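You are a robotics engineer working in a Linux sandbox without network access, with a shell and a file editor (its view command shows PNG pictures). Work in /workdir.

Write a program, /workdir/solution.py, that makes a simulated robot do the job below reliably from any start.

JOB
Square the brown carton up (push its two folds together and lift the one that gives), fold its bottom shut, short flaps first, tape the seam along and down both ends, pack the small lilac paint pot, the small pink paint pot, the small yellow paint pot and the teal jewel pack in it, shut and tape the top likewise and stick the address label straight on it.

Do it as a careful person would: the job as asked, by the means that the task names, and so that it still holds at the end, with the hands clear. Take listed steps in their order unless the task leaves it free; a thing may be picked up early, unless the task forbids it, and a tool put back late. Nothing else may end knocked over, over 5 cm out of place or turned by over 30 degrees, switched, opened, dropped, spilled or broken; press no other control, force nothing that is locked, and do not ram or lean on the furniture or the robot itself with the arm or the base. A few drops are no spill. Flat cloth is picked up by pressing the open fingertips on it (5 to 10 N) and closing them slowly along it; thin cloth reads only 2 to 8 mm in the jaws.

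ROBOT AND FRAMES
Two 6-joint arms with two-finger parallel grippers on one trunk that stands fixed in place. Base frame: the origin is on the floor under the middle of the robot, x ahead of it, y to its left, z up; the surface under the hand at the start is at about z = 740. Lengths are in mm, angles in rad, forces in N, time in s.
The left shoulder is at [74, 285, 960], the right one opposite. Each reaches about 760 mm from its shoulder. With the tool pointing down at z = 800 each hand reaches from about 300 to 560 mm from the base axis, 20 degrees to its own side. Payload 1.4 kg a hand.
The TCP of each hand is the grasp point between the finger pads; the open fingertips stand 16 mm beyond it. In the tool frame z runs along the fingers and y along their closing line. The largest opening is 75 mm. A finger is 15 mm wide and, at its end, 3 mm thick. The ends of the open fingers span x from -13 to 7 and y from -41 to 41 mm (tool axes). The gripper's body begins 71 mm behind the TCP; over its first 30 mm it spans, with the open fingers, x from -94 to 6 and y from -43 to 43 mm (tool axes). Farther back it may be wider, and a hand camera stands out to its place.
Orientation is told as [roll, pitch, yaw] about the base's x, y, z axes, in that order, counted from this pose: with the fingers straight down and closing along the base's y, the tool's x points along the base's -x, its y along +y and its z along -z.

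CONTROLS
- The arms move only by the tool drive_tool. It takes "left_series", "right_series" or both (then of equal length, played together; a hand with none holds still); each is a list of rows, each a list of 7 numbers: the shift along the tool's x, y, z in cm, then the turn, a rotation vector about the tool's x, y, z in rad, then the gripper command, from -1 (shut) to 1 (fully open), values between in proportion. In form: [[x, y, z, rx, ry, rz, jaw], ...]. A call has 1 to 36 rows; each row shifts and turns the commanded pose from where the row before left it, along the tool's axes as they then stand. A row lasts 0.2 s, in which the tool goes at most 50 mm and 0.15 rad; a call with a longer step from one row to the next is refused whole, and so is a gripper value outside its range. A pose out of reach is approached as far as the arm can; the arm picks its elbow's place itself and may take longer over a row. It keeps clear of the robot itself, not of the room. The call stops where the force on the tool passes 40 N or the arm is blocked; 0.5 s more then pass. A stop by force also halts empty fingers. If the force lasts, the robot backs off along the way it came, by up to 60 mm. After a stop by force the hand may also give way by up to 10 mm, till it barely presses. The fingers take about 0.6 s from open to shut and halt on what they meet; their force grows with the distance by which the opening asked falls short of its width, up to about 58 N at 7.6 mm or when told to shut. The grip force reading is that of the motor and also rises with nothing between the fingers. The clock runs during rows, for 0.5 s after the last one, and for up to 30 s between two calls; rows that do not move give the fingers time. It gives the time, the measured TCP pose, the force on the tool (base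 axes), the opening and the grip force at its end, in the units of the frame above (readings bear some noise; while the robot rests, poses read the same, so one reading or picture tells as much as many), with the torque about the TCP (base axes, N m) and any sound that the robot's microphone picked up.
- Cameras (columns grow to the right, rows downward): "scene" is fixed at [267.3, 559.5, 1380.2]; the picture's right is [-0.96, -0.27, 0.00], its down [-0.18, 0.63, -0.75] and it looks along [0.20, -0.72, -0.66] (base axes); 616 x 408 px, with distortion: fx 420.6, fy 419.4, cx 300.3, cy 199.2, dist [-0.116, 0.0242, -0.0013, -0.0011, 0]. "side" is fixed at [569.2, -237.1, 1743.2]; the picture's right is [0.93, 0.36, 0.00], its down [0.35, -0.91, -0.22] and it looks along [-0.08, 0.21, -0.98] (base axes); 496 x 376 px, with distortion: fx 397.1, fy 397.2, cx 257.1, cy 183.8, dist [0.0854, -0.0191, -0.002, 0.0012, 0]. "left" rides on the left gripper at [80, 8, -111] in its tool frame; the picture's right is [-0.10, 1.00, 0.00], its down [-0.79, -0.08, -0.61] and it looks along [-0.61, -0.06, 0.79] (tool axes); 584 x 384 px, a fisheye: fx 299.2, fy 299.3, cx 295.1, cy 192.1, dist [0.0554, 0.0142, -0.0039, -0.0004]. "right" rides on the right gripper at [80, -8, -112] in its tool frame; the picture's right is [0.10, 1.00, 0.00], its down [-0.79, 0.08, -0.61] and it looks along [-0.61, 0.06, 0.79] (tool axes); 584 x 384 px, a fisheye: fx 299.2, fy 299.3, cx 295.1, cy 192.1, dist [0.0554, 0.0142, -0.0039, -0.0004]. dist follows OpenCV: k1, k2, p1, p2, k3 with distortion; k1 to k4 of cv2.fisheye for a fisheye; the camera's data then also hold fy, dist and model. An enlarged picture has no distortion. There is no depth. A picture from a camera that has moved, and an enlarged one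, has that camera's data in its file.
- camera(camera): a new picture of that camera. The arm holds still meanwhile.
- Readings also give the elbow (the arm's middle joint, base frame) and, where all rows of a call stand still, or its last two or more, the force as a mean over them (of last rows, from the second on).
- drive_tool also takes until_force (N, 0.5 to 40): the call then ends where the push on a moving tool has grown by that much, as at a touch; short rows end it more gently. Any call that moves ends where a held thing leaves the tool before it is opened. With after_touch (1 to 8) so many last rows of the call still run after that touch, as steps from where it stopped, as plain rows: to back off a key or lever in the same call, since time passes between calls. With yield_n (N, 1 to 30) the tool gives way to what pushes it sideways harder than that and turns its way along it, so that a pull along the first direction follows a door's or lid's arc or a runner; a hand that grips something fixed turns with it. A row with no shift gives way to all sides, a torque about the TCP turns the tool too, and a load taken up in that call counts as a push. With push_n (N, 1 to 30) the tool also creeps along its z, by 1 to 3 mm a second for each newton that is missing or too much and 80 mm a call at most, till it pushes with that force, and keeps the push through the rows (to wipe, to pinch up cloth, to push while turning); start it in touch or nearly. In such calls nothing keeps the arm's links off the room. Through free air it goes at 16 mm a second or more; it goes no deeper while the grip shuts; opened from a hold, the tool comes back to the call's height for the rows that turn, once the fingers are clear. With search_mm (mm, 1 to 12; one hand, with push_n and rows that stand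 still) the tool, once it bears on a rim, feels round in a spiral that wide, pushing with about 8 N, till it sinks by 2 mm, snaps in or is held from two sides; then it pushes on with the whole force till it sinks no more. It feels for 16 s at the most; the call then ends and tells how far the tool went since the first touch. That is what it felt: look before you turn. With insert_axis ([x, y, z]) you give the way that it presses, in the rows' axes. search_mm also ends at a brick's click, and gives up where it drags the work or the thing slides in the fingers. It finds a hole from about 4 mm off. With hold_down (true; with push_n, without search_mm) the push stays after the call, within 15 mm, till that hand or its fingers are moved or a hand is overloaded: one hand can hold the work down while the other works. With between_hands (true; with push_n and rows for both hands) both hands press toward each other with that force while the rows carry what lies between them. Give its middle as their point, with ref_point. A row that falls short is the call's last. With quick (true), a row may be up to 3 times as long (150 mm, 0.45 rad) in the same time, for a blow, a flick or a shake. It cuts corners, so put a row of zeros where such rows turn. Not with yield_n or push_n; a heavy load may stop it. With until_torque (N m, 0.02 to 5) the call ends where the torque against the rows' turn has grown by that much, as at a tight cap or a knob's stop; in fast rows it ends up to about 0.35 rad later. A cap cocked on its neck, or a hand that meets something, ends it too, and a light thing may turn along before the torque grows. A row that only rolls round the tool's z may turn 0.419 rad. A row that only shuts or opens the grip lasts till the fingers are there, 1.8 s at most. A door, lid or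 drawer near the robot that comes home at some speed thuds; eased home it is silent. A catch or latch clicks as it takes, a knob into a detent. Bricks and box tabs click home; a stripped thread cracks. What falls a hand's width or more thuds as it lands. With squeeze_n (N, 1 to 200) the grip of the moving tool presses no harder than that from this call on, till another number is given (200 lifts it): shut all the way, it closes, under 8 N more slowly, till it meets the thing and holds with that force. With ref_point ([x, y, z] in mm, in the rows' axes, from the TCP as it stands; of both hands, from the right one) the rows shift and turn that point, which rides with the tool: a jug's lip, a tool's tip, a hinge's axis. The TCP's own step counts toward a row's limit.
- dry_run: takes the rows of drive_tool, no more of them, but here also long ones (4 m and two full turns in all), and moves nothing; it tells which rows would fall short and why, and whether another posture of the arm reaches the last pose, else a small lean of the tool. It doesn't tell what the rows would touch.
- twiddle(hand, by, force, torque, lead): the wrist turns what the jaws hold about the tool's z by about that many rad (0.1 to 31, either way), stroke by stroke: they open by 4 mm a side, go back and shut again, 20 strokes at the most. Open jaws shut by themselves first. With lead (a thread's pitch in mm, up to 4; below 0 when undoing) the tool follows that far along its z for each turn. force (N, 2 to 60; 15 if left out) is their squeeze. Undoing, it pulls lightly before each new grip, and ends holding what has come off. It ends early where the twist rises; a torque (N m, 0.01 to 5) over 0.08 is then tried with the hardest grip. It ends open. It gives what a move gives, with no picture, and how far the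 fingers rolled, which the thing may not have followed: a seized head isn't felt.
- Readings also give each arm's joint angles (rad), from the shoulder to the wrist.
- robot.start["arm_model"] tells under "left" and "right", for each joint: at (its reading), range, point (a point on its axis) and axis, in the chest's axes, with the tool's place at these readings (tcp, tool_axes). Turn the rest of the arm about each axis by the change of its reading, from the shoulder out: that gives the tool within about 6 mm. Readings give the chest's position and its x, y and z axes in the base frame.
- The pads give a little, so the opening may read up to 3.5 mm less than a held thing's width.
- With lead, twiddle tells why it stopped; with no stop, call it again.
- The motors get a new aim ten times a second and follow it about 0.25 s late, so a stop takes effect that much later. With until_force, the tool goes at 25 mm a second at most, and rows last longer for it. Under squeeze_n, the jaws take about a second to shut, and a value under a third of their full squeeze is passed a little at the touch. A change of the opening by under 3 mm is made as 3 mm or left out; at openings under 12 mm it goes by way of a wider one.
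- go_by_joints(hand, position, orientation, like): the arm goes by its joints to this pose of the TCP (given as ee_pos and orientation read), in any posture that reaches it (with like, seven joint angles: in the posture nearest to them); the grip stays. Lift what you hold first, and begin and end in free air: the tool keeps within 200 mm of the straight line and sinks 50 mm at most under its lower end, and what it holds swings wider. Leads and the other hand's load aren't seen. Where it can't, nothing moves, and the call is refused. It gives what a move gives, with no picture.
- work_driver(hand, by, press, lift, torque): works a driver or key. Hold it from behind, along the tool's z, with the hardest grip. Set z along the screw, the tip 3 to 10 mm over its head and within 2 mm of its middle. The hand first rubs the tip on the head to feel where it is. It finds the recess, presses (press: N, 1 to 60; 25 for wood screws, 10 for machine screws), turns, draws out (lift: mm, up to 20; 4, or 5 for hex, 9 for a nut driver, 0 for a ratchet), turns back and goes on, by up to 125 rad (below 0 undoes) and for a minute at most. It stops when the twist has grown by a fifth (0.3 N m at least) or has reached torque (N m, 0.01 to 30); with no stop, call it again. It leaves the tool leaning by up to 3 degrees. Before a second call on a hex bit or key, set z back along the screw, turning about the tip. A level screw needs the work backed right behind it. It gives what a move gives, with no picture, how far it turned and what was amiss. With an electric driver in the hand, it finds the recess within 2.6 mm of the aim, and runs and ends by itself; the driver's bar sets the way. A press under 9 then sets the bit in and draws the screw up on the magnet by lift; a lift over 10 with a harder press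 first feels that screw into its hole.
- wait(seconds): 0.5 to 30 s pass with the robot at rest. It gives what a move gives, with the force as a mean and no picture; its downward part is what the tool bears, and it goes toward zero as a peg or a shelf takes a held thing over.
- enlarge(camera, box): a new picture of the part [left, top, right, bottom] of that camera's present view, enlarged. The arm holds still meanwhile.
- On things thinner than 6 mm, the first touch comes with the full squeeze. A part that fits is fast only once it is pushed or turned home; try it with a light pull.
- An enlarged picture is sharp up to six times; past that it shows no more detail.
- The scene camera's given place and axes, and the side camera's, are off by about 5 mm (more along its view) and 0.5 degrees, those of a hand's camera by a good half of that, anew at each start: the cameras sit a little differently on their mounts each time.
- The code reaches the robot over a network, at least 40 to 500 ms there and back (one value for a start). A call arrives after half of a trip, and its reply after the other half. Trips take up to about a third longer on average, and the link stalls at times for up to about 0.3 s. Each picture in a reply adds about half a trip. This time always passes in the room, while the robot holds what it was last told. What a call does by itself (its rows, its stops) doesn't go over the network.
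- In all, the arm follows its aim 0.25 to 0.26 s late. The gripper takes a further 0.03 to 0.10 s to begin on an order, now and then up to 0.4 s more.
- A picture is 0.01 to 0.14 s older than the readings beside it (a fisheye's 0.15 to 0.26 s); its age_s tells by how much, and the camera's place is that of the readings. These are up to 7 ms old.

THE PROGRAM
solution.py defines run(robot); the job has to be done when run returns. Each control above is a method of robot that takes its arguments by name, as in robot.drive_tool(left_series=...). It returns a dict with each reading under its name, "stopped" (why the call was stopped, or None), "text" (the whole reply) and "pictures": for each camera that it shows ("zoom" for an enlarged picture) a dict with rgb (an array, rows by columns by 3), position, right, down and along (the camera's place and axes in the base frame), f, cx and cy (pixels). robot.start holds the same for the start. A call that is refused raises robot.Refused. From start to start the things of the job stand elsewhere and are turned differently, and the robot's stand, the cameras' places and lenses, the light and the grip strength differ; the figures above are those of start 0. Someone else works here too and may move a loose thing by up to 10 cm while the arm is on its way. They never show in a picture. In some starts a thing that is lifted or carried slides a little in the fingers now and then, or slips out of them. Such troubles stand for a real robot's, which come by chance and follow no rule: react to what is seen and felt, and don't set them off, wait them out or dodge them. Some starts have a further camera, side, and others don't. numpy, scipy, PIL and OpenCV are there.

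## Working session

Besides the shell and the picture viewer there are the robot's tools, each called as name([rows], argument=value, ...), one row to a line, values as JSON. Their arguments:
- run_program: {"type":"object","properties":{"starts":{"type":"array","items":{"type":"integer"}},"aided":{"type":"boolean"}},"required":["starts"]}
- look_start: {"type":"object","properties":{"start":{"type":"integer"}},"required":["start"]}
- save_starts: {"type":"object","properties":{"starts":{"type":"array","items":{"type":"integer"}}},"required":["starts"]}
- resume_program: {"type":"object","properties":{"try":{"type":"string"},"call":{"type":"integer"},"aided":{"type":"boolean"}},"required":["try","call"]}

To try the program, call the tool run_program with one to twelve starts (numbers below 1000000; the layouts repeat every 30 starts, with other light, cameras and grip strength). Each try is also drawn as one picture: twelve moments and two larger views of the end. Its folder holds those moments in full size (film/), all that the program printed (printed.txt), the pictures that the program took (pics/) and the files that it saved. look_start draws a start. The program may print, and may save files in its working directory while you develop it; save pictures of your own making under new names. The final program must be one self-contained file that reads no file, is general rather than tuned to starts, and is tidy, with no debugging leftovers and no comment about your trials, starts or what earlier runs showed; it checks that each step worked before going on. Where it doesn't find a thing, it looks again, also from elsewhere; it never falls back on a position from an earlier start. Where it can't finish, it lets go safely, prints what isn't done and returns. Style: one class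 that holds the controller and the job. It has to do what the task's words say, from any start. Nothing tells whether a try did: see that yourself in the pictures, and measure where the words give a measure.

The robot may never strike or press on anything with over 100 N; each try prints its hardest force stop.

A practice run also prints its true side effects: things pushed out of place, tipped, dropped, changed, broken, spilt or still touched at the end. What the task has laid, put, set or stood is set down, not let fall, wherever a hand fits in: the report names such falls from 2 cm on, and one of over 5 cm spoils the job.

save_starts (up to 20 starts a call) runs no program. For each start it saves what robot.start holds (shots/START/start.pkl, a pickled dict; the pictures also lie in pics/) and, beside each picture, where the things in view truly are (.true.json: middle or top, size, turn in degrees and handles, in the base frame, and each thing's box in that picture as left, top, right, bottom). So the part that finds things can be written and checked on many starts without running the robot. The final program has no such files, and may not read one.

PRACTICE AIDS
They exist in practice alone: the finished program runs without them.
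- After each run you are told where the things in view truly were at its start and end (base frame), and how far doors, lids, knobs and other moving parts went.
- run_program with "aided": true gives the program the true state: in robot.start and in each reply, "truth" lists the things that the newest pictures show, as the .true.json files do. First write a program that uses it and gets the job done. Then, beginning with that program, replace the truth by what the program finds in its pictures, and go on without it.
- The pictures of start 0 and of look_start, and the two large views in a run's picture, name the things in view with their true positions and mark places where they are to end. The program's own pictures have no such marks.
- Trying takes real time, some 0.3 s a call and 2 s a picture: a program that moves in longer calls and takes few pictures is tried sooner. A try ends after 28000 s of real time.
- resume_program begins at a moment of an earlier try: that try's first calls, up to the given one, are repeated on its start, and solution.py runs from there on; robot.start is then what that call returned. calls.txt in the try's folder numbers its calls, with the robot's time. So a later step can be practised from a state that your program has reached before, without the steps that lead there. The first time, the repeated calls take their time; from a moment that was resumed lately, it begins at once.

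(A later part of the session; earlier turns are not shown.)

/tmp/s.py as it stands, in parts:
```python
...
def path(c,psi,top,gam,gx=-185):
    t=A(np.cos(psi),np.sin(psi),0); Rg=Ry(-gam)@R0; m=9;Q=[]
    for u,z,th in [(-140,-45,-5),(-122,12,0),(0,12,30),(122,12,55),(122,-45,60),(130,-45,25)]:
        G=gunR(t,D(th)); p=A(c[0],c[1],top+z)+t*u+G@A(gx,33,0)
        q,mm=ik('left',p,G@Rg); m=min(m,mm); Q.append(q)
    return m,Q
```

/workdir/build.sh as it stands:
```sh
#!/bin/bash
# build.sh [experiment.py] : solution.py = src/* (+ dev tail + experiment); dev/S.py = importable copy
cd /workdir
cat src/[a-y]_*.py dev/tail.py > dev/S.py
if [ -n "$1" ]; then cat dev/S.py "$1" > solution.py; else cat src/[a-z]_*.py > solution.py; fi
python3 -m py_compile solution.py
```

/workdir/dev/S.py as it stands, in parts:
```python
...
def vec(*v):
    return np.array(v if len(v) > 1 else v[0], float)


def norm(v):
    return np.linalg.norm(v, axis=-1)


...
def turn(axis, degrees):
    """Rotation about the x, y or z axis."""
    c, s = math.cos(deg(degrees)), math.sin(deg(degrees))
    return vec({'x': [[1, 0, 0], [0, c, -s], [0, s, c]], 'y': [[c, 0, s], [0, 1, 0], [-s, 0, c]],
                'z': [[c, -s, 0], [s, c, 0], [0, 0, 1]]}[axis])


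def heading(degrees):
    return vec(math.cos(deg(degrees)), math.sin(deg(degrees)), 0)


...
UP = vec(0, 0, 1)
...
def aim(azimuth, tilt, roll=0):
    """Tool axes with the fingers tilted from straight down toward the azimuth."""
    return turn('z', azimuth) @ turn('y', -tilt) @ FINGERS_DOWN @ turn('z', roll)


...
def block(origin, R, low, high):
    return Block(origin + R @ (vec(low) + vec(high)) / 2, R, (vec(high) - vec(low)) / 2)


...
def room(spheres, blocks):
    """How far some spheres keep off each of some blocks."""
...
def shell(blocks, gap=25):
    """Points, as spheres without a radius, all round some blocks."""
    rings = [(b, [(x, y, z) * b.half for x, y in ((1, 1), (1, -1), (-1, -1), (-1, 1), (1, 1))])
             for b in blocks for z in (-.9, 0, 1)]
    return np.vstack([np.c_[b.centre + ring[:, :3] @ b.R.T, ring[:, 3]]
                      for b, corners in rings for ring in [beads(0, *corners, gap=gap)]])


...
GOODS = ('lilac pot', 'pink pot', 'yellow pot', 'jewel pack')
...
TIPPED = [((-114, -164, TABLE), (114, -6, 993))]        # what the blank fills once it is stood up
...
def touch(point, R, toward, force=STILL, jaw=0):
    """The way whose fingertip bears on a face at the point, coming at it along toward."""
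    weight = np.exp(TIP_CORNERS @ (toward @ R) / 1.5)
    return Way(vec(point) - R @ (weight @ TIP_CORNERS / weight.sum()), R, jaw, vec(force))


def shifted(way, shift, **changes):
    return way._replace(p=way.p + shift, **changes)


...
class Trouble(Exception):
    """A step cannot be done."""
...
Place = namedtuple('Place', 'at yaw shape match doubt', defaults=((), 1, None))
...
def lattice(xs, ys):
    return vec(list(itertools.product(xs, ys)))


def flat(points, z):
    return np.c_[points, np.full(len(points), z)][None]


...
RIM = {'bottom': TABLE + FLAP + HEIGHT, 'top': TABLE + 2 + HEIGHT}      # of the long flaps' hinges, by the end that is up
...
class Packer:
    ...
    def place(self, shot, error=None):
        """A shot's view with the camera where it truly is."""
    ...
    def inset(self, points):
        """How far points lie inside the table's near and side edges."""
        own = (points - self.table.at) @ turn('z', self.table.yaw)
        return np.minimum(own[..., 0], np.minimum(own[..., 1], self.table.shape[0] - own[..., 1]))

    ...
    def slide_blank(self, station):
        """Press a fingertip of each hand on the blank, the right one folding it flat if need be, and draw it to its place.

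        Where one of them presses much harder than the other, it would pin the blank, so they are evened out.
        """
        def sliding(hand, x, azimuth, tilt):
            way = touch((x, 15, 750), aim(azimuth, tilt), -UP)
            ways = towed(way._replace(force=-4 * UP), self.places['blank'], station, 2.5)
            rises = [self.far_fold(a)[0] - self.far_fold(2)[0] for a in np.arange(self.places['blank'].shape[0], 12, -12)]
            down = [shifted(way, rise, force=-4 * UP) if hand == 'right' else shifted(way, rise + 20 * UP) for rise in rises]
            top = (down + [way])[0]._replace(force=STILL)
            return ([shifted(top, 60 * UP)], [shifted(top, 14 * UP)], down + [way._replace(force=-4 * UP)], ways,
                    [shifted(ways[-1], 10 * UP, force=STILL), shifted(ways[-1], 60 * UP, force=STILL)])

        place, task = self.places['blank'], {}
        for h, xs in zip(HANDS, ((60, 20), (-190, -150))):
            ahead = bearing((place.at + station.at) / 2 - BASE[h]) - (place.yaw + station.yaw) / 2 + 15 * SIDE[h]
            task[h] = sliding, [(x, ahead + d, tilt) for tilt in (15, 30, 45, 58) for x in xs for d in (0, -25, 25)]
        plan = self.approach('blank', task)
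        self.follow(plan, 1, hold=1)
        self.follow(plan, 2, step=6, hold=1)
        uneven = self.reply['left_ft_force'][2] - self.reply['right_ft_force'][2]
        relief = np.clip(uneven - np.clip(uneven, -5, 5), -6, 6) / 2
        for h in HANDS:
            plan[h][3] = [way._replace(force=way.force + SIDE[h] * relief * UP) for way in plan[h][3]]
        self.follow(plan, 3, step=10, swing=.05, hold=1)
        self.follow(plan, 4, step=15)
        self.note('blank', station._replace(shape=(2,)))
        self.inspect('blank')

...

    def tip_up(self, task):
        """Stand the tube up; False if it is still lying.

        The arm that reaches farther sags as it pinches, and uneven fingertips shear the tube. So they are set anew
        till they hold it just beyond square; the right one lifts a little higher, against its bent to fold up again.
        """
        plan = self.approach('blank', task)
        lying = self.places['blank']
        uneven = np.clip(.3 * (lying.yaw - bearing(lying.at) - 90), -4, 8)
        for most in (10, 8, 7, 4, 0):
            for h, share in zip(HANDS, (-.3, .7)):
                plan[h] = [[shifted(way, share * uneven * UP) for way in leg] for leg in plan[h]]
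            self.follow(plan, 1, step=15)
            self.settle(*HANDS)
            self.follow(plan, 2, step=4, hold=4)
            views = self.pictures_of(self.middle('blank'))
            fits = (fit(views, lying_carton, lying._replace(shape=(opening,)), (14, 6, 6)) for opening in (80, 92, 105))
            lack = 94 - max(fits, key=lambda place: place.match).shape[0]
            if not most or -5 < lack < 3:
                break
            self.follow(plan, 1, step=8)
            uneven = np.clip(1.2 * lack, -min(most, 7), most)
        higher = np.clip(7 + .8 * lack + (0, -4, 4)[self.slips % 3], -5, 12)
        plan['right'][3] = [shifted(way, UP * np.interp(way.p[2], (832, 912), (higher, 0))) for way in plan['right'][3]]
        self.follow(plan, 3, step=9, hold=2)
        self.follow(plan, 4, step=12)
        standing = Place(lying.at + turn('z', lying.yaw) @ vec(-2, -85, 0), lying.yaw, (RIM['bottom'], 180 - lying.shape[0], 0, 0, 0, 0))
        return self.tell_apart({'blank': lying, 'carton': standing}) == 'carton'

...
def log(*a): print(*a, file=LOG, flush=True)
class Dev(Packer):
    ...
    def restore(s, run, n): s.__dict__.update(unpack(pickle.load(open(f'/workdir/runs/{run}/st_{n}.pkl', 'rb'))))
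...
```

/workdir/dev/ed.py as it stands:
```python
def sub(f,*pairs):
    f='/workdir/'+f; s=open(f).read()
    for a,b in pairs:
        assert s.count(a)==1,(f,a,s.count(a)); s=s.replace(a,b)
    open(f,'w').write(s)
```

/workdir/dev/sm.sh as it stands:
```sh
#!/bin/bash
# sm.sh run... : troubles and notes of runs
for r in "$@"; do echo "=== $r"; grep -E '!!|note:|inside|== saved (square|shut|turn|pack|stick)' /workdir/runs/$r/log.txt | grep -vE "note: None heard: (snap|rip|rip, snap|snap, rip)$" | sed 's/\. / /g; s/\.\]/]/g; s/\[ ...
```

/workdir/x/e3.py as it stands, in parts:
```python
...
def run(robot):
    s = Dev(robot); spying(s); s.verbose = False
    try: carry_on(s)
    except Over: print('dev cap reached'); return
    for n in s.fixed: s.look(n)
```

View /workdir/v/a.png

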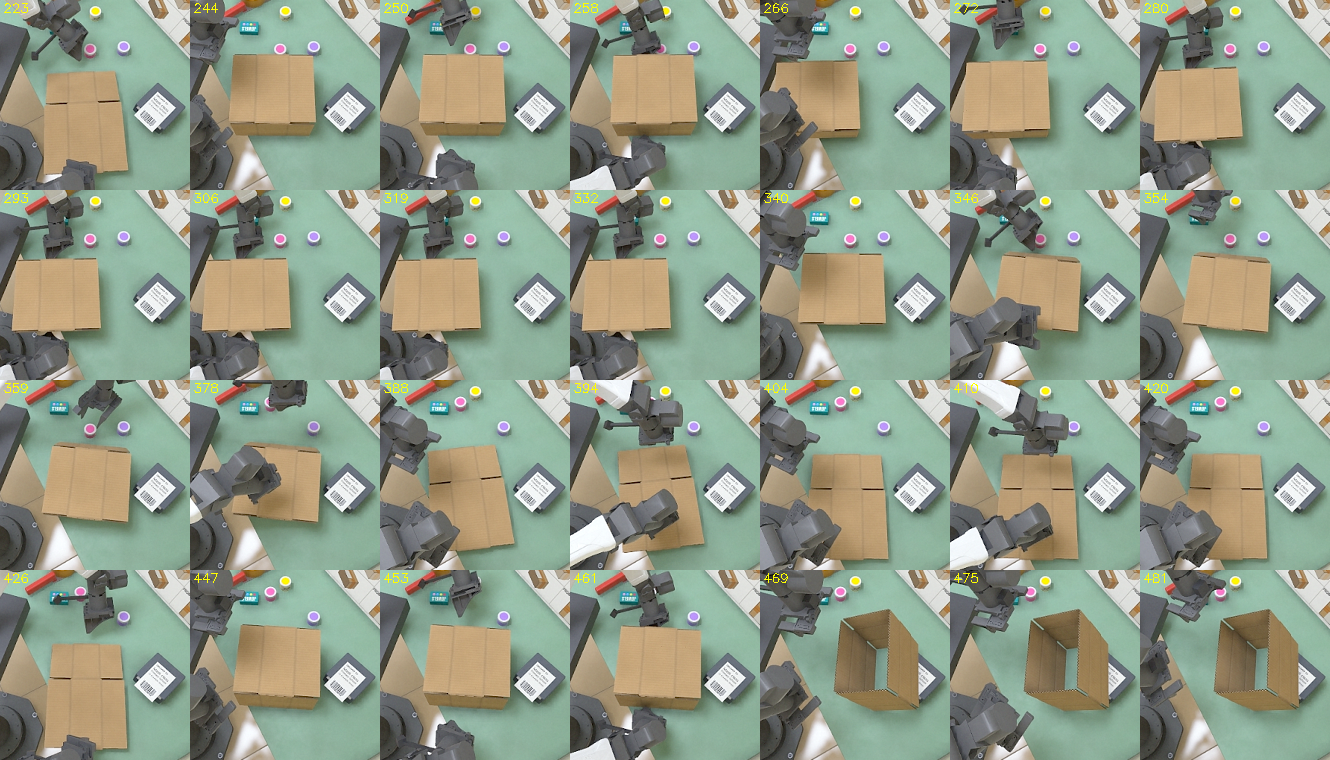

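```bash
cd /workdir; python3 - <<'E'
import sys; sys.path.insert(0,'dev')
from ed import sub
sub('src/h_erect.py',
("""    def tip_up(self, task):
""","""    def drawn_back(self, lying):
        \"\"\"The least shift with which the tube comes down clear of what stands beyond it.\"\"\"
        others = [b for name, blocks in self.things.items() if name != 'blank' for b in blocks]
        return max((back * heading(lying.yaw + 90) for back in range(0, 71, 10)), key=lambda shift: min(
            room(shell([block(lying.at + shift, turn('z', lying.yaw), *box) for box in TIPPED]), others).min(), 10))

    def tip_up(self, task):
"""),
("""        plan['right'][3] = [shifted(way, UP * np.interp(way.p[2], (832, 912), (higher, 0))) for way in plan['right'][3]]
""","""        plan['right'][3] = [shifted(way, UP * np.interp(way.p[2], (832, 912), (higher, 0))) for way in plan['right'][3]]
        back = self.drawn_back(lying)
        for legs in plan.values():
            legs[3:] = [[shifted(way, back * np.interp(way.p[2], (780, 870), (0, 1))) for way in leg] for leg in legs[3:]]
"""),
("""        standing = Place(lying.at + turn('z', lying.yaw) @ vec(-2, -85, 0), lying.yaw, (RIM['bottom'], 180 - lying.shape[0], 0, 0, 0, 0))
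""","""        at = lying.at + back + turn('z', lying.yaw) @ vec(-2, -85, 0)
        standing = Place(at, lying.yaw, (RIM['bottom'], 180 - lying.shape[0], 0, 0, 0, 0))
"""))
E
cat x/e3.py; ./build.sh; cp v/final_131.py solution.py; cd v; cat > db.py <<'E'
import sys; sys.path.insert(0,'../dev')
from S import *
import glob
for f in sorted(glob.glob('/workdir/runs/12[678]_start*/log.txt')):
    L=open(f).read(); run=f.split('/')[-2]
    sts=sorted(glob.glob(f'/workdir/runs/{run}/st_*.pkl'),key=lambda f:int(f.split('_')[-1][:-4]))
    if not sts: continue
    s=Dev.__new__(Dev); s.restore(run,int(sts[0].split('_')[-1][:-4]))
    for g in GOODS: s.things.pop(g,None)
    o=[]
    for m in re.finditer(r'> tip_up\n.*?saw blank \((\S+) (\S+) (\S+)°\)',L,re.S):
        x,y,w=map(float,m.groups()); o.append(int(norm(s.drawn_back(Place(vec(x,y,0),w,(93,))))+.5))
    print(run[:3]+'/'+run[9:],o,end='; ')
E
OMP_NUM_THREADS=1 python3 db.py
```

```text
class Over(BaseException): pass
MARK = [0, 0]
def capped(s, control, f=Dev.call, **k):
    t, n = s.reply['t'], len(getattr(s, 'done', ()))
    if n != MARK[0]: MARK[:] = n, t
    if t > 2050 or t - MARK[1] > 850: raise Over
    return f(s, control, **k)
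Dev.call = capped
def run(robot):
    s = Dev(robot); spying(s); s.verbose = False
    try: carry_on(s)
    except Over: print('dev cap reached'); return
    for n in s.fixed: s.look(n)
126/135 [20]; 126/150 [0]; 126/151 [0]; 126/152 [0]; 126/153 [0]; 126/154 [0, 0, 50]; 126/155 [0]; 126/156 [0, 10, 0, 0, 0]; 126/157 [0]; 126/158 [0]; 126/159 [0]; 126/75 [20, 0]; 127/100 [30]; 127/108 [0, 20]; 127/112 [0]; 127/130 [10, 0]; 127/131 [0]; 127/135 []; 127/154 [0]; 127/156 [0]; 127/157 [0]; 127/27 [0]; 128/160 [0]; 128/161 [0]; 128/162 [0]; 128/164 [0]; 128/168 [0]; 128/171 [0]; 128/172 [0]; 128/177 [0]; 128/183 [0]; 128/184 [0, 0]; 128/186 [0]; 128/187 [0]; 
```

```bash
cd /workdir; ./build.sh x/e3.py
```

```text
(no output)
```

run_program(starts=[45,75,105,135], aided=true)

```text
start 45: the program ran to its end; ended at 1029 s after 714 calls; force stops 0; side effects: none; picture: runs/132_start45/film.png
truly, at the start (base frame, mm): brown carton middle [283.0, 416.0, 742.0], turned -43.0 degrees; small lilac paint pot middle [522.0, 222.0, 759.0], turned 163.0 degrees; brown carton inside top [253.0, 384.0, 818.0], turned -43.0 degrees; small pink paint pot middle [722.0, 110.0, 759.0], turned 147.0 degrees; small yellow paint pot middle [487.0, 136.0, 759.0], turned -35.0 degrees; teal jewel pack middle [614.0, 128.0, 753.0], turned 94.0 degrees; address label middle [648.0, 282.0, 815.0], turned -30.0 degrees; brown carton left wall middle [258.0, 440.0, 748.0], turned to 2.0 degrees (shut 90.0, open 0.0); brown carton left bottom flap middle [200.0, 378.0, 748.0], turned to 0.0 degrees (shut 90.0, open 0.0); brown carton front bottom flap middle [223.0, 351.0, 742.0], turned to 0.0 degrees (shut 90.0, open 0.0); brown carton left top flap middle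 [315.0, 503.0, 748.0], turned to 0.0 degrees (shut 90.0, open 0.0); brown carton front top flap middle [344.0, 482.0, 742.0], turned to 0.0 degrees (shut 90.0, open 0.0); brown carton back wall middle [394.0, 315.0, 751.0], turned to 178.0 degrees (shut 90.0, open 0.0); brown carton back bottom flap middle [334.0, 250.0, 751.0], turned to 0.0 degrees (shut 90.0, open 0.0); brown carton back top flap middle [454.0, 381.0, 751.0], turned to 0.0 degrees (shut 90.0, open 0.0); brown carton right bottom flap middle [363.0, 229.0, 744.0], turned to -0.0 degrees (shut 90.0, open 0.0)
truly, at the end (base frame, mm): brown carton middle [359.0, 130.0, 866.0], turned -84.0 degrees; small lilac paint pot middle [517.0, 541.0, 759.0], turned -160.0 degrees; brown carton inside top [435.0, 138.0, 911.0], turned -84.0 degrees; small pink paint pot middle [281.0, 501.0, 759.0], turned -110.0 degrees; small yellow paint pot middle [360.0, 641.0, 759.0], turned 34.0 degrees; teal jewel pack middle [407.0, 489.0, 753.0], turned -162.0 degrees; address label middle [648.0, 282.0, 815.0], turned -30.0 degrees; brown carton left bottom flap middle [424.0, 249.0, 951.0], turned to 0.0 degrees (shut 90.0, open 0.0); brown carton left wall middle [424.0, 249.0, 866.0], turned to 90.0 degrees (shut 90.0, open 0.0); brown carton front bottom flap middle [359.0, 130.0, 955.0], turned to 0.1 degrees (shut 90.0, open 0.0); brown carton left top flap middle [424.0, 249.0, 782.0], turned to 0.0 degrees (shut 90.0, open 0.0); brown carton right bottom flap middle [446.0, 27.0, 951.0], turned to 0.0 degrees (shut 90.0, open 0.0); red tape gun middle [194.0, 639.0, 769.0], turned 53.0 degrees; brown carton front top flap middle [359.0, 130.0, 778.0], turned to 0.5 degrees (shut 90.0, open 0.0); brown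 carton back bottom flap middle [512.0, 146.0, 955.0], turned to -0.0 degrees (shut 90.0, open 0.0); brown carton right wall middle [447.0, 27.0, 866.0], turned to 90.0 degrees (shut 90.0, open 0.0)
truly, parts that move: brown carton left wall turns from 90 (shut) to 0 (open) degrees: 2 at the start, 2 to 135 on the way, 90 at the end; brown carton left bottom flap turns from 90 (shut) to 0 (open) degrees: 0 at the start, 0 to 0 on the way, 0 at the end; brown carton front bottom flap turns from 90 (shut) to 0 (open) degrees: 0 at the start, 0 to 0.1 on the way, 0.1 at the end; brown carton left top flap turns from 90 (shut) to 0 (open) degrees: 0 at the start, 0 to 0 on the way, 0 at the end; brown carton front top flap turns from 90 (shut) to 0 (open) degrees: 0 at the start, -0.3 to 2 on the way, 0.5 at the end; brown carton back wall turns from 90 (shut) to 0 (open) degrees: 178 at the start, 45 to 178 on the way, 90 at the end; brown carton back bottom flap turns from 90 (shut) to 0 (open) degrees: 0 at the start, 0 to 0 on the way, -0 at the end; brown carton back top flap turns from 90 (shut) to 0 (open) degrees: 0 at the start, -0.4 to 1.8 on the way, 0.2 at the end
Trying to shut and tape the bottom: the right hand cannot get at the carton
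Trying to shut and tape the bottom: the right hand cannot get at the carton
Trying to shut and tape the bottom: the right hand cannot get at the carton
Not done: shut and tape the bottom, turn the carton over, pack the goods, shut and tape the top, stick the label on, put the tape gun back

start 75: the program ran to its end; ended at 767 s after 444 calls; force stops 0; side effects: none; picture: runs/132_start75/film.png
truly, at the start (base frame, mm): brown carton middle [283.0, 416.0, 742.0], turned -43.0 degrees; small lilac paint pot middle [522.0, 222.0, 759.0], turned 163.0 degrees; brown carton inside top [253.0, 384.0, 818.0], turned -43.0 degrees; small pink paint pot middle [722.0, 110.0, 759.0], turned 147.0 degrees; small yellow paint pot middle [487.0, 136.0, 759.0], turned -35.0 degrees; teal jewel pack middle [614.0, 128.0, 753.0], turned 94.0 degrees; address label middle [648.0, 282.0, 815.0], turned -30.0 degrees; brown carton left wall middle [258.0, 440.0, 748.0], turned to 2.0 degrees (shut 90.0, open 0.0); brown carton back wall middle [394.0, 315.0, 751.0], turned to 178.0 degrees (shut 90.0, open 0.0); brown carton front bottom flap middle [223.0, 351.0, 742.0], turned to 0.0 degrees (shut 90.0, open 0.0); brown carton left bottom flap middle [200.0, 378.0, 748.0], turned to 0.0 degrees (shut 90.0, open 0.0); brown carton back bottom flap middle [334.0, 250.0, 751.0], turned to 0.0 degrees (shut 90.0, open 0.0); brown carton front top flap middle [343.0, 482.0, 742.0], turned to 0.0 degrees (shut 90.0, open 0.0); brown carton left top flap middle [315.0, 503.0, 748.0], turned to 0.0 degrees (shut 90.0, open 0.0); brown carton back top flap middle [454.0, 381.0, 751.0], turned to 0.0 degrees (shut 90.0, open 0.0); brown carton right bottom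 flap middle [363.0, 229.0, 744.0], turned to -0.0 degrees (shut 90.0, open 0.0)
truly, at the end (base frame, mm): brown carton middle [408.0, 56.0, 126.0], turned 49.0 degrees; small lilac paint pot middle [498.0, 522.0, 759.0], turned -161.0 degrees; brown carton inside top [465.0, 5.0, 82.0], turned 49.0 degrees; small pink paint pot middle [237.0, 518.0, 759.0], turned -116.0 degrees; small yellow paint pot middle [377.0, 639.0, 759.0], turned 32.0 degrees; teal jewel pack middle [462.0, 622.0, 753.0], turned 158.0 degrees; address label middle [648.0, 282.0, 815.0], turned -30.0 degrees; red tape gun middle [194.0, 639.0, 769.0], turned 53.0 degrees
truly, parts that move: brown carton left wall turns from 90 (shut) to 0 (open) degrees: 2 at the start, 2 to 135 on the way, 80.5 at the end; brown carton back wall turns from 90 (shut) to 0 (open) degrees: 178 at the start, 45 to 178 on the way, 99.5 at the end; brown carton front bottom flap turns from 90 (shut) to 0 (open) degrees: 0 at the start, 0 to 1.1 on the way, 1.1 at the end; brown carton left bottom flap turns from 90 (shut) to 0 (open) degrees: 0 at the start, 0 to 0.6 on the way, 0.6 at the end; brown carton back bottom flap turns from 90 (shut) to 0 (open) degrees: 0 at the start, 0 to 0.7 on the way, 0.7 at the end; brown carton front top flap turns from 90 (shut) to 0 (open) degrees: 0 at the start, 0 to 1 on the way, 1 at the end; brown carton left top flap turns from 90 (shut) to 0 (open) degrees: 0 at the start, 0 to 0 on the way, -0 at the end; brown carton back top flap turns from 90 (shut) to 0 (open) degrees: 0 at the start, 0 to 1.2 on the way, 1.2 at the end
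Trying to square the carton up: the blank is not to be seen
Trying to square the carton up: the blank is not to be seen
Trying to square the carton up: the blank is not to be seen
Not done: square the carton up, shut and tape the bottom, turn the carton over, pack the goods, shut and tape the top, stick the label on, put the tape gun back

start 105: the program ran to its end; ended at 1264 s after 751 calls; force stops 0; side effects: none; picture: runs/132_start105/film.png
truly, at the start (base frame, mm): brown carton middle [283.0, 416.0, 742.0], turned -43.0 degrees; small lilac paint pot middle [522.0, 222.0, 759.0], turned 163.0 degrees; brown carton inside top [253.0, 384.0, 818.0], turned -43.0 degrees; small pink paint pot middle [722.0, 110.0, 759.0], turned 147.0 degrees; small yellow paint pot middle [487.0, 136.0, 759.0], turned -35.0 degrees; teal jewel pack middle [614.0, 128.0, 753.0], turned 94.0 degrees; address label middle [648.0, 282.0, 815.0], turned -30.0 degrees; brown carton left wall middle [258.0, 440.0, 748.0], turned to 2.0 degrees (shut 90.0, open 0.0); brown carton back wall middle [394.0, 315.0, 751.0], turned to 178.0 degrees (shut 90.0, open 0.0); brown carton front top flap middle [343.0, 482.0, 742.0], turned to 0.0 degrees (shut 90.0, open 0.0); brown carton front bottom flap middle [223.0, 351.0, 742.0], turned to 0.0 degrees (shut 90.0, open 0.0); brown carton left top flap middle [315.0, 503.0, 748.0], turned to 0.0 degrees (shut 90.0, open 0.0); brown carton left bottom flap middle [200.0, 378.0, 748.0], turned to 0.0 degrees (shut 90.0, open 0.0); brown carton back top flap middle [454.0, 381.0, 751.0], turned to 0.0 degrees (shut 90.0, open 0.0); brown carton back bottom flap middle [334.0, 250.0, 751.0], turned to 0.0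 degrees (shut 90.0, open 0.0); brown carton right bottom flap middle [363.0, 229.0, 744.0], turned to -0.0 degrees (shut 90.0, open 0.0)
truly, at the end (base frame, mm): brown carton middle [358.0, 129.0, 866.0], turned -83.0 degrees; small lilac paint pot middle [499.0, 520.0, 759.0], turned -162.0 degrees; brown carton inside top [434.0, 139.0, 911.0], turned -83.0 degrees; small pink paint pot middle [405.0, 485.0, 759.0], turned -154.0 degrees; small yellow paint pot middle [380.0, 639.0, 759.0], turned 33.0 degrees; teal jewel pack middle [477.0, 621.0, 753.0], turned -143.0 degrees; address label middle [648.0, 282.0, 815.0], turned -30.0 degrees; brown carton left bottom flap middle [421.0, 249.0, 951.0], turned to 0.0 degrees (shut 90.0, open 0.0); brown carton left wall middle [421.0, 249.0, 866.0], turned to 89.2 degrees (shut 90.0, open 0.0); brown carton front bottom flap middle [358.0, 129.0, 955.0], turned to 0.1 degrees (shut 90.0, open 0.0); brown carton left top flap middle [421.0, 249.0, 782.0], turned to 0.0 degrees (shut 90.0, open 0.0); brown carton right bottom flap middle [449.0, 27.0, 951.0], turned to 0.0 degrees (shut 90.0, open 0.0); red tape gun middle [194.0, 639.0, 769.0], turned 53.0 degrees; brown carton front top flap middle [359.0, 129.0, 778.0], turned to 0.8 degrees (shut 90.0, open 0.0); brown carton back bottom flap middle [511.0, 147.0, 955.0], turned to 0.4 degrees (shut 90.0, open 0.0); brown carton right wall middle [449.0, 27.0, 866.0], turned to 89.2 degrees (shut 90.0, open 0.0)
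truly, parts that move: brown carton left wall turns from 90 (shut) to 0 (open) degrees: 2 at the start, 2 to 135 on the way, 89.2 at the end; brown carton back wall turns from 90 (shut) to 0 (open) degrees: 178 at the start, 45 to 178 on the way, 90.8 at the end; brown carton front top flap turns from 90 (shut) to 0 (open) degrees: 0 at the start, -0.4 to 2.1 on the way, 0.8 at the end; brown carton front bottom flap turns from 90 (shut) to 0 (open) degrees: 0 at the start, 0 to 0.1 on the way, 0.1 at the end; brown carton left top flap turns from 90 (shut) to 0 (open) degrees: 0 at the start, 0 to 0 on the way, 0 at the end; brown carton left bottom flap turns from 90 (shut) to 0 (open) degrees: 0 at the start, 0 to 0 on the way, 0 at the end; brown carton back top flap turns from 90 (shut) to 0 (open) degrees: 0 at the start, -0.4 to 1.6 on the way, 0.4 at the end; brown carton back bottom flap turns from 90 (shut) to 0 (open) degrees: 0 at the start, 0 to 0.5 on the way, 0.4 at the end
Trying to shut and tape the bottom: the right hand cannot get at the carton
Trying to shut and tape the bottom: the right hand cannot get at the carton
Trying to shut and tape the bottom: the right hand cannot get at the carton
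Not done: shut and tape the bottom, turn the carton over, pack the goods, shut and tape the top, stick the label on, put the tape gun back

start 135: the program ran to its end; ended at 505 s after 281 calls; force stops 0; side effects: none; picture: runs/132_start135/film.png
truly, at the start (base frame, mm): brown carton middle [283.0, 416.0, 742.0], turned -43.0 degrees; small lilac paint pot middle [522.0, 222.0, 759.0], turned 163.0 degrees; brown carton inside top [253.0, 384.0, 818.0], turned -43.0 degrees; small pink paint pot middle [722.0, 110.0, 759.0], turned 147.0 degrees; small yellow paint pot middle [487.0, 136.0, 759.0], turned -35.0 degrees; teal jewel pack middle [614.0, 128.0, 753.0], turned 94.0 degrees; address label middle [648.0, 282.0, 815.0], turned -30.0 degrees; brown carton front bottom flap middle [223.0, 351.0, 742.0], turned to 0.0 degrees (shut 90.0, open 0.0); brown carton left bottom flap middle [200.0, 378.0, 748.0], turned to 0.0 degrees (shut 90.0, open 0.0); brown carton back bottom flap middle [334.0, 250.0, 751.0], turned to 0.0 degrees (shut 90.0, open 0.0); brown carton left wall middle [258.0, 440.0, 748.0], turned to 2.0 degrees (shut 90.0, open 0.0); brown carton right bottom flap middle [363.0, 229.0, 744.0], turned to -0.0 degrees (shut 90.0, open 0.0); brown carton back wall middle [394.0, 315.0, 751.0], turned to 178.0 degrees (shut 90.0, open 0.0); brown carton front top flap middle [344.0, 482.0, 742.0], turned to 0.0 degrees (shut 90.0, open 0.0); brown carton left top flap middle [315.0, 503.0, 748.0], turned to 0.0 degrees (shut 90.0, open 0.0); brown carton back top flap middle [454.0, 381.0, 751.0], turned to 0.0 degrees (shut 90.0, open 0.0)
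truly, at the end (base frame, mm): brown carton middle [434.0, 102.0, 866.0], turned -46.0 degrees; small lilac paint pot middle [516.0, 541.0, 759.0], turned -160.0 degrees; brown carton inside top [490.0, 155.0, 911.0], turned -46.0 degrees; small pink paint pot middle [286.0, 502.0, 759.0], turned -109.0 degrees; small yellow paint pot middle [358.0, 637.0, 759.0], turned 35.0 degrees; teal jewel pack middle [409.0, 488.0, 753.0], turned -159.0 degrees; address label middle [648.0, 282.0, 815.0], turned -30.0 degrees; brown carton left bottom flap middle [424.0, 221.0, 951.0], turned to 0.0 degrees (shut 90.0, open 0.0); brown carton left wall middle [424.0, 221.0, 866.0], turned to 74.9 degrees (shut 90.0, open 0.0); brown carton left top flap middle [424.0, 221.0, 782.0], turned to 0.0 degrees (shut 90.0, open 0.0); brown carton front bottom flap middle [434.0, 102.0, 955.0], turned to 0.1 degrees (shut 90.0, open 0.0); red tape gun middle [194.0, 639.0, 769.0], turned 53.0 degrees; brown carton back bottom flap middle [568.0, 177.0, 955.0], turned to -0.0 degrees (shut 90.0, open 0.0); brown carton front top flap middle [435.0, 103.0, 778.0], turned to 0.9 degrees (shut 90.0, open 0.0); brown carton back wall middle [568.0, 177.0, 866.0], turned to 105.1 degrees (shut 90.0, open 0.0)
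truly, parts that move: brown carton front bottom flap turns from 90 (shut) to 0 (open) degrees: 0 at the start, 0 to 0.1 on the way, 0.1 at the end; brown carton left bottom flap turns from 90 (shut) to 0 (open) degrees: 0 at the start, 0 to 0 on the way, 0 at the end; brown carton back bottom flap turns from 90 (shut) to 0 (open) degrees: 0 at the start, 0 to 0 on the way, -0 at the end; brown carton left wall turns from 90 (shut) to 0 (open) degrees: 2 at the start, 2 to 135 on the way, 74.9 at the end; brown carton right bottom flap turns from 90 (shut) to 0 (open) degrees: -0 at the start, -0 to -0 on the way, 0 at the end; brown carton back wall turns from 90 (shut) to 0 (open) degrees: 178 at the start, 45 to 178 on the way, 105.1 at the end; brown carton front top flap turns from 90 (shut) to 0 (open) degrees: 0 at the start, 0 to 1.3 on the way, 0.9 at the end; brown carton left top flap turns from 90 (shut) to 0 (open) degrees: 0 at the start, 0 to 0 on the way, 0 at the end
Trying to shut and tape the bottom: the hands cannot get at the carton
Trying to shut and tape the bottom: the hands cannot get at the carton
Trying to shut and tape the bottom: the hands cannot get at the carton
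Not done: shut and tape the bottom, turn the carton over, pack the goods, shut and tape the top, stick the label on, put the tape gun back
```

```bash
cd /workdir; cp v/final_131.py solution.py; for n in 45 75 105 135; do bash dev/sm.sh 132_start$n | cut -c1-260; done
```

```text
=== 132_start45
square up 246 t 482.8; 
!! TROUBLE shut and tape the bottom Trouble('the right hand cannot get at the carton') [('close', 2431), ('fold_shorts', 2025), ('approach', 1457)]
!! TROUBLE shut and tape the bottom Trouble('the right hand cannot get at the carton') [('close', 2431), ('fold_shorts', 2025), ('approach', 1457)]
!! TROUBLE shut and tape the bottom Trouble('the right hand cannot get at the carton') [('close', 2431), ('fold_shorts', 2025), ('approach', 1457)]
=== 132_start75
#345 note: None heard: thud, thud
!! TROUBLE square the carton up Trouble('the blank is not to be seen') [('erect', 1899), ('position', 1709), ('slide_blank', 1741), ('inspect', 1324), ('locate', 1318)]
!! TROUBLE square the carton up Trouble('the blank is not to be seen') [('erect', 1907), ('open_blank', 1802), ('approach', 1468), ('inspect', 1324), ('locate', 1318)]
!! TROUBLE square the carton up Trouble('the blank is not to be seen') [('erect', 1907), ('open_blank', 1802), ('approach', 1468), ('inspect', 1324), ('locate', 1318)]
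=== 132_start105
square up 283 t 606.8; 
!! TROUBLE shut and tape the bottom Trouble('the right hand cannot get at the carton') [('close', 2431), ('fold_shorts', 2025), ('approach', 1457)]
!! TROUBLE shut and tape the bottom Trouble('the right hand cannot get at the carton') [('close', 2431), ('fold_shorts', 2025), ('approach', 1457)]
!! TROUBLE shut and tape the bottom Trouble('the right hand cannot get at the carton') [('close', 2431), ('fold_shorts', 2025), ('approach', 1457)]
=== 132_start135
square up 254 t 443.0; 
!! TROUBLE shut and tape the bottom Trouble('the hands cannot get at the carton') [('close', 2431), ('fold_shorts', 2024), ('set_up', 1978), ('position', 1709), ('bring',
!! TROUBLE shut and tape the bottom Trouble('the hands cannot get at the carton') [('close', 2431), ('fold_shorts', 2024), ('set_up', 1978), ('position', 1709), ('bring',
!! TROUBLE shut and tape the bottom Trouble('the hands cannot get at the carton') [('close', 2431), ('fold_shorts', 2024), ('set_up', 1978), ('position', 1709), ('bring',
```

```bash
cd /workdir; sed -n '/saved square up/,$p' runs/132_start45/log.txt | grep -v " T: \|leg [14]" | head -50 | cut -c1-150; echo; grep -v "leg [14]" runs/132_start75/log.txt | awk '/#345 note/{f=1} {a[NR]=$0} f&&!d{for(i=NR-34;i<=NR+1;i++)print a[i]; d=1}' | cut -c1-170
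```

```text
== saved square up at call 246 t 482.8
#246 t483 > close bottom
#246 t483 >> fold_shorts
#246 t483 >>> choose_station carton (436 159 90°) 70
    station (436 134 95°) 
#246 t483 >>> bring (436 134 95°)
#252   saw carton (500 258 98°) [917.  94.   0.  -4.  -0.  -0.] m0.88 err [ 2.4 -7.4] -0.1°
#256   leg 2 l err [-2.  1.  2.] F [ 3.  9. -0.] w0 r err [ 4. -2.  2.] F [ -8. -11.   1.] w0 
#258   leg 3 l err [1. 2. 3.] F [ 3.  8. -0.] w0 r err [ 7. -3. -0.] F [ 5. -3. -0.] w0 
#265   saw carton (448 132 96°) [917.  92.   2.  -5.  -1.  -1.] m0.68 err [ 3.8 -3.3] -0.4°
#265 t513 >>> choose_station carton (436 159 90°) 100
    station (436 134 95°) 
#265 t513 >>> bring (436 134 95°)
#271   saw carton (445 133 95°) [917.  91.  -0.  -4.  -1.  -2.] m0.79 err [ 0.9 -1.9] -0.7°
#275   leg 2 l err [ 2.  1. -1.] F [ 2.  8. -1.] w0 r err [ 7. -4.  3.] F [-3. -9.  2.] w0 
#277   leg 3 l err [-1.  1. -0.] F [ 3.  6. -1.] w0 r err [ 7. -3.  3.] F [ 6. -4. -2.] w0 
#284   saw carton (436 135 97°) [917.  91.   0.  -4.  -2.  -1.] m0.75 err [ 2.3 -2.3] -0.7°
#284 t534 >>> choose_station carton (436 159 90°) 130
    station (436 134 95°) 
#284 t534 >>> bring (436 134 95°)
#290   saw carton (435 134 98°) [917.  91.  -1.  -4.   0.  -1.] m0.82 err [ 0.6 -3.4] -0.3°
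#294   leg 2 l err [ 3.  4. -1.] F [ 2.  8. -0.] w0 r err [ 6. -1.  5.] F [-4. -9.  2.] w0 
#296   leg 3 l err [ 4.  5. -1.] F [-5.  4.  1.] w0 r err [9. 1. 5.] F [ 7. -4. -1.] w0 
#303   saw carton (442 135 96°) [917.  90.   1.  -5.  -1.  -1.] m0.65 err [ 3.6 -0.7] 0.1°
#303 t555 >>> choose_station carton (436 159 90°) 160
    station (436 134 95°) 
#303 t555 >>> bring (436 134 95°)
#309   saw carton (440 135 96°) [917.  90.   0.  -5.   0.  -1.] m0.79 err [ 2.  -1.1] 0.3°
#313   leg 2 l err [-1.  3. -3.] F [ 3.  8. -0.] w0 r err [ 4. -1.  3.] F [-5. -8.  1.] w0 
#315   leg 3 l err [ 1.  3. -3.] F [ 3.  7. -1.] w0 r err [ 9. -1.  4.] F [ 7. -4.  1.] w0 
#322   saw carton (441 134 96°) [917.  90.   1.  -5.  -1.  -1.] m0.66 err [ 3.  -1.8] 0.1°
#322 t575 >>> choose_station carton (436 159 90°) 200
    station (436 134 95°) 
#322 t575 >>> bring (436 134 95°)
#328   saw carton (439 134 97°) [917.  90.   0.  -4.   0.  -1.] m0.78 err [ 1.4 -1.9] 0.6°
#332   leg 2 l err [-1.  2. -2.] F [2. 8. 0.] w0 r err [ 6. -2.  4.] F [-4. -9.  1.] w0 
#334   leg 3 l err [ 0.  2. -2.] F [-1.  5. -1.] w0 r err [12. -1.  5.] F [ 6. -4.  1.] w0 
#341   saw carton (442 134 97°) [917.  89.   1.  -5.  -1.  -1.] m0.70 err [ 3.5 -1.9] -0.3°
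#341 t595 >>> choose_station carton (436 159 90°) 250
    station (436 134 95°) 
#341 t595 >>> bring (436 134 95°)
#347   saw carton (440 134 97°) [917.  90.   0.  -4.   0.  -1.] m0.78 err [ 1.5 -2. ] 0.3°
#351   leg 2 l err [-0.  2. -1.] F [ 3.  9. -0.] w0 r err [ 5. -2.  3.] F [-5. -8.  1.] w0 
#353   leg 3 l err [-1.  3. -1.] F [-4.  3.  1.] w0 r err [ 9. -1.  3.] F [ 6. -5.  0.] w0 
#360   saw carton (441 136 97°) [917.  90.   2.  -5.  -1.  -1.] m0.70 err [ 3.8 -2. ] -0.2°
#360 t615 >>> choose_station carton (436 159 90°) 300
    station (436 134 95°) 
#360 t615 >>> bring (436 134 95°)
#366   saw carton (439 136 97°) [917.  90.   0.  -5.  -0.  -1.] m0.79 err [ 1.9 -2.1] 0.2°
#370   leg 2 l err [ 2.  3. -1.] F [2. 8. 0.] w0 r err [ 5. -2.  4.] F [ -5. -10.   1.] w0 

#277 T:  bw=45 lw=135 rw=135 ([375.0, 250.0, 818.0], -74.0) 0
#280   leg 6 r err [-0.  1. -6.] F [ 3.  3. -1.] w50 
#281 T:  ([374.0, 251.0, 818.0], -74.0) 0
#281 t496 >> inspect blank
#287   saw blank (418 264 105°) [91.] m0.79 err [0.9 0.9] -0.7°
#287 T:  None 0
#287 t501 > tip_up
#293   saw blank (418 261 106°) [93.] m0.79 err [ 1.  -2.5] -0.0°
#293 T:  None 0
#295 T:  None 0
#298   leg 2 l err [-2.  0. -2.] F [-0.  7. -1.] w0 r err [ 1. -3.  1.] F [ -2. -10.   2.] w0 
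#299 T:  None 0
#304   leg 3 l err [ 0. -1.  1.] F [-5.  2.  0.] w0 r err [ 3. -3.  0.] F [ -6. -10.  -1.] w0 
#305 T:  bw=98 lw=81 rw=81 ([471.0, 282.0, 929.0], -73.0) 61
#307 T:  bw=99 lw=80 rw=80 ([279.0, 200.0, 818.0], -66.0) 1
#307   saw blank (418 261 106°) [93.] m0.79 err [98.  40.5] -8.0°
#307 T:  bw=99 lw=80 rw=80 ([279.0, 200.0, 818.0], -66.0) 1
#313   saw blank (319 217 115°) [80.] m0.86 err [-0.8 -3. ] 1.3°
#313 T:  bw=99 lw=80 rw=80 None 0
#313 t534 > choose_station blank (435 259 118°) 70
    station (410 259 110°) 
#313 t534 > relocate pink pot 0
#313 t534 >> take pink pot 0
#319   saw pink pot (404 463 44°)  m0.89 err [ 1.  -2.3] 
#324   saw pink pot (404 463 44°)  m0.92 err [ 1.3 -2.4] 
#328   leg 2 l err [-1. -1.  0.] F [ 0. -0.  2.] w66 
#330   leg 3 l err [ 1.  1. -2.] F [ 1.  1. -4.] w44 
#330 t572 >> set_down
#330 t572 >>> convey pink pot
#335   leg 2 l err [-2. -3. -0.] F [ 0. -1.  3.] w44 
#337   leg 3 l err [4. 3. 1.] F [ 0.  0. -2.] w56 
#337 t583 > slide_blank (410 259 110°)
#343   saw blank (321 216 115°) [80.] m0.73 err [ 1.3 -4.3] 1.0°
#343 T:  bw=99 lw=80 rw=80 None 0
#345 note: None heard: thud, thud
```

```bash
cd /workdir; sed -n '/saved square up/,$p' runs/132_start135/log.txt | grep -v " T: \|leg [14]" | head -14 | cut -c1-150; grep -n "def ease" -A32 src/c_motion.py | cut -c1-170; grep -n "def margins\|def solve" -A14 src/c_motion.py | cut -c1-170
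```

```text
== saved square up at call 254 t 443.0
#254 t443 > close bottom
#254 t443 >> fold_shorts
#254 t443 >>> choose_station carton (435 157 90°) 70
    station (435 132 95°) 
#254 t443 >>> bring (435 132 95°)
#260   saw carton (501 258 97°) [917.  93.   1.  -5.  -2.  -1.] m0.76 err [ 2.5 -8.5] -0.1°
#264   leg 2 l err [ 1.  2. -1.] F [ 2.  9. -1.] w0 r err [ 1. -3.  2.] F [ -5. -10.   1.] w0 
#266   leg 3 l err [ -8. -21.   7.] F [ 3.  2. -1.] w0 r err [-11.  18.   3.] F [ 4.  3. -1.] w0 
#273   saw carton (504 135 133°) [917. 100.   1.  -7.  -3.   1.] m0.79 err [ 14.  -19.7] -0.9°
#273 t472 >>> choose_station carton (435 157 90°) 100
    station (435 132 95°) 
#273 t472 >>> bring (435 132 95°)
!! TROUBLE shut and tape the bottom Trouble('the hands cannot get at the carton') [('close', 2431), ('fold_shorts', 2024), ('set_up', 1978), ('positio
219:    def ease(self, hand, ways, ignore=(), floor=-math.inf):
220-        """The least room that some poses leave, with 0.01 rad to a joint's limit counted as 1 mm.
221-
222-        It is not worked out in full once it falls to the floor.
223-        """
224-        least, postures = math.inf, []
225-        for way in ways:
226-            q, margin = self.solve(hand, way)
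227-            least = min(least, 100 * margin - 100 * (margin < 0))
228-            postures.append(q)
229-            if least <= floor:
230-                return least
231-        for q, way in zip(postures, ways):
232-            least = min(least, self.gaps(hand, q, way, ignore).min())
233-            if least <= floor:
234-                break
235-        return least
236-
237-    def route(self, hand, way, shyness=.1):
238-        """Waypoints that lead a hand to a pose round everything known; it draws away from what its ends are close to."""
239-        now = self.goal[hand]
240-        wide = Way(jaw=max(now.jaw, way.jaw or 0))
241-        start, end = self.solve(hand, now)[0], self.solve(hand, way)[0]
242-        ends = [(q, self.gaps(hand, q, wide) - 3) for q in (start, end)]
243-        enough = np.full(len(ends[0][1]), 22.)
244-        enough[1:4] += 80 * max(shyness - .1, 0)
245-
246-        def span(a, b):
247-            return abs((b - a) * vec(400, 400, 400, 240, 200, 160)).max()
248-
249-        def fits(q):
250-            need = np.min([gaps + shyness * max(span(q, at) - 25, 0) for at, gaps in ends], 0)
251-            outreach = (chain(hand, q).origins[4] - BASE[hand]) @ heading(-SIDE[hand] * math.degrees(q[0]))
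61:    def solve(self, hand, pose):
62-        """The true joint angles for a pose, and their margin."""
63-        shift, tilt = self.error[hand][:3], rot(self.error[hand][3:6])
64-        return inverse(hand, BASE[hand] + (pose[0] - BASE[hand] - shift) @ tilt, tilt.T @ pose[1])
65-
66-    def adopt(self, hand, known=True):
67-        """Take the place where a hand stands as its goal; unless it is known to be so, command it first.
68-
69-        Where that is refused, the hand is adrift: its commands are off until it is adopted at a freer place.
70-        """
71-        self.command[hand] = self.reading(hand)
72-        self.adrift.discard(hand)
73-        if not known:
74-            try:
75-                self.call('go_by_joints', hand=hand, position=self.reply[hand + '_ee_pos'],
```

```bash
cd /workdir; python3 - <<'E'
import sys; sys.path.insert(0,'dev')
from ed import sub
sub('src/h_erect.py',
("""        Where one of them presses much harder than the other, it would pin the blank, so they are evened out.
        \"\"\"
        def sliding(hand, x, azimuth, tilt):
            way = touch((x, 15, 750), aim(azimuth, tilt), -UP)
""","""        They press only where the table bears it. One that presses much harder than the other would pin it, so they are evened out.
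        \"\"\"
        def sliding(hand, x, y, azimuth, tilt):
            way = touch((x, y, 750), aim(azimuth, tilt), -UP)
"""),
("""            task[h] = sliding, [(x, ahead + d, tilt) for tilt in (15, 30, 45, 58) for x in xs for d in (0, -25, 25)]
""","""            borne = [y for y in (15, -35, -85) if self.inset(place.at + flat(lattice(xs, [y]), 0) @ turn('z', place.yaw).T).min() > 20]
            if not borne:
                raise Trouble("the blank lies too far over the table's edge to be pressed on")
            task[h] = sliding, [(x, borne[0], ahead + d, tilt) for tilt in (15, 30, 45, 58) for x in xs for d in (0, -25, 25)]
"""))
E
./build.sh; cp solution.py v/final_133.py; cp v/final_131.py solution.py; cd v; cat > eg.py <<'E'
import sys; sys.path.insert(0,'../dev')
from S import *
import glob
for f in sorted(glob.glob('/workdir/runs/1[123][96782]_start*/log.txt')):
    L=open(f).read(); run=f.split('/')[-2]
    if run[:3] not in ('119','126','127','128','132'): continue
    sts=sorted(glob.glob(f'/workdir/runs/{run}/st_*.pkl'),key=lambda f:int(f.split('_')[-1][:-4]))
    if not sts: continue
    s=Dev.__new__(Dev); s.restore(run,int(sts[0].split('_')[-1][:-4])); o=[]
    for m in re.finditer(r'> slide_blank .*?saw blank \((\S+) (\S+) (\S+)°\) \[ ?(\d+)',L,re.S):
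        x,y,w,op=map(float,m.groups())
        o.append(int(min(s.inset(vec(x,y,0)+flat(lattice(xs,[15]),0)@turn('z',w).T).min() for xs in ((60,20),(-190,-150)))))
    if o and min(o)<70: print(run[:3]+'/'+run[9:],'layout',int(run[9:])%30,o)
E
export OMP_NUM_THREADS=1; python3 eg.py; (python3 ../dev/ideal.py 0 12 > s0.txt 2>&1 & python3 ../dev/ideal.py 2 11 > s1.txt 2>&1; wait); cat s0.txt s1.txt | cut -c1-300; diff final_131.py final_133.py | grep -c '^[<>]'
```

```text
126/135 layout 15 [142, 101, 37, 25, 51]
126/156 layout 6 [202, 123, 14, 248, 250, 215, 180, 247, 107]
126/75 layout 15 [141, 145, 137, 45]
127/135 layout 15 [143, 103, 39]
132/75 layout 15 [142, 146, 146, 84, 52, -37]
== 0: sim 1173 cpu 39: erect(375 30 87°)14 cpu15; reloc lilac(460 -258>460 -380); reloc yellow(529 -183>440 -300); longs(400 20 28°)14; 0.8; h_gun(408 464 70°)14; pack(380 -40 35°)14; pack(380 -40 52°)14; 0.4; 0.9; horts(500 20 85°)14; longs(400 20 28°)14; 0.8
== 12: sim 1283 cpu 206: erect(350 144 101°)-7 via(369 218 142°) cpu127; reloc pink(462 -84>540 -200); erect(350 144 101°)-7 cpu51; erect(400 94 101°)14; horts(400 45 95°)14; longs(400 45 28°)14; 0.9; h_gun(360 528 85°)14; pack(405 10 35°)14; reloc lilac(599 -68>540 -200); pack(405 10 52°)14; 0.4; 0
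== 2: sim 1279 cpu 70: erect(350 -68 79°)5 cpu24; reloc pink(312 -391>320 -460); reloc yellow(332 -301>500 -320); reloc jewel(218 -329>240 -400); reloc yellow(500 -320>560 -320); erect(350 -68 79°)5 stay cpu4; horts(400 -17 90°)14; longs(375 -17 22°)14; 0.7; h_gun(333 365 86°)14 cpu6; pack(380 -77 3
== 11: sim 1185 cpu 57: erect(375 -21 79°)14 via(381 13 79°) cpu19; reloc lilac(273 -182>340 -460); erect(375 -21 79°)14 cpu11; horts(400 2 90°)14; longs(400 27 28°)14; 0.8; h_gun(359 413 70°)14; pack(380 -58 35°)14; pack(380 -58 52°)14; 0.4; 0.2; 0.7; horts(500 27 95°)14; longs(400 27 28°)14; 0.9
23
```

```bash
cd /workdir; cp v/final_133.py solution.py; rm -rf v/src_133; cp -r src v/src_133; df -h /workdir | tail -1
```

```text
/dev/vda        252G   49G   33G  60% /
```

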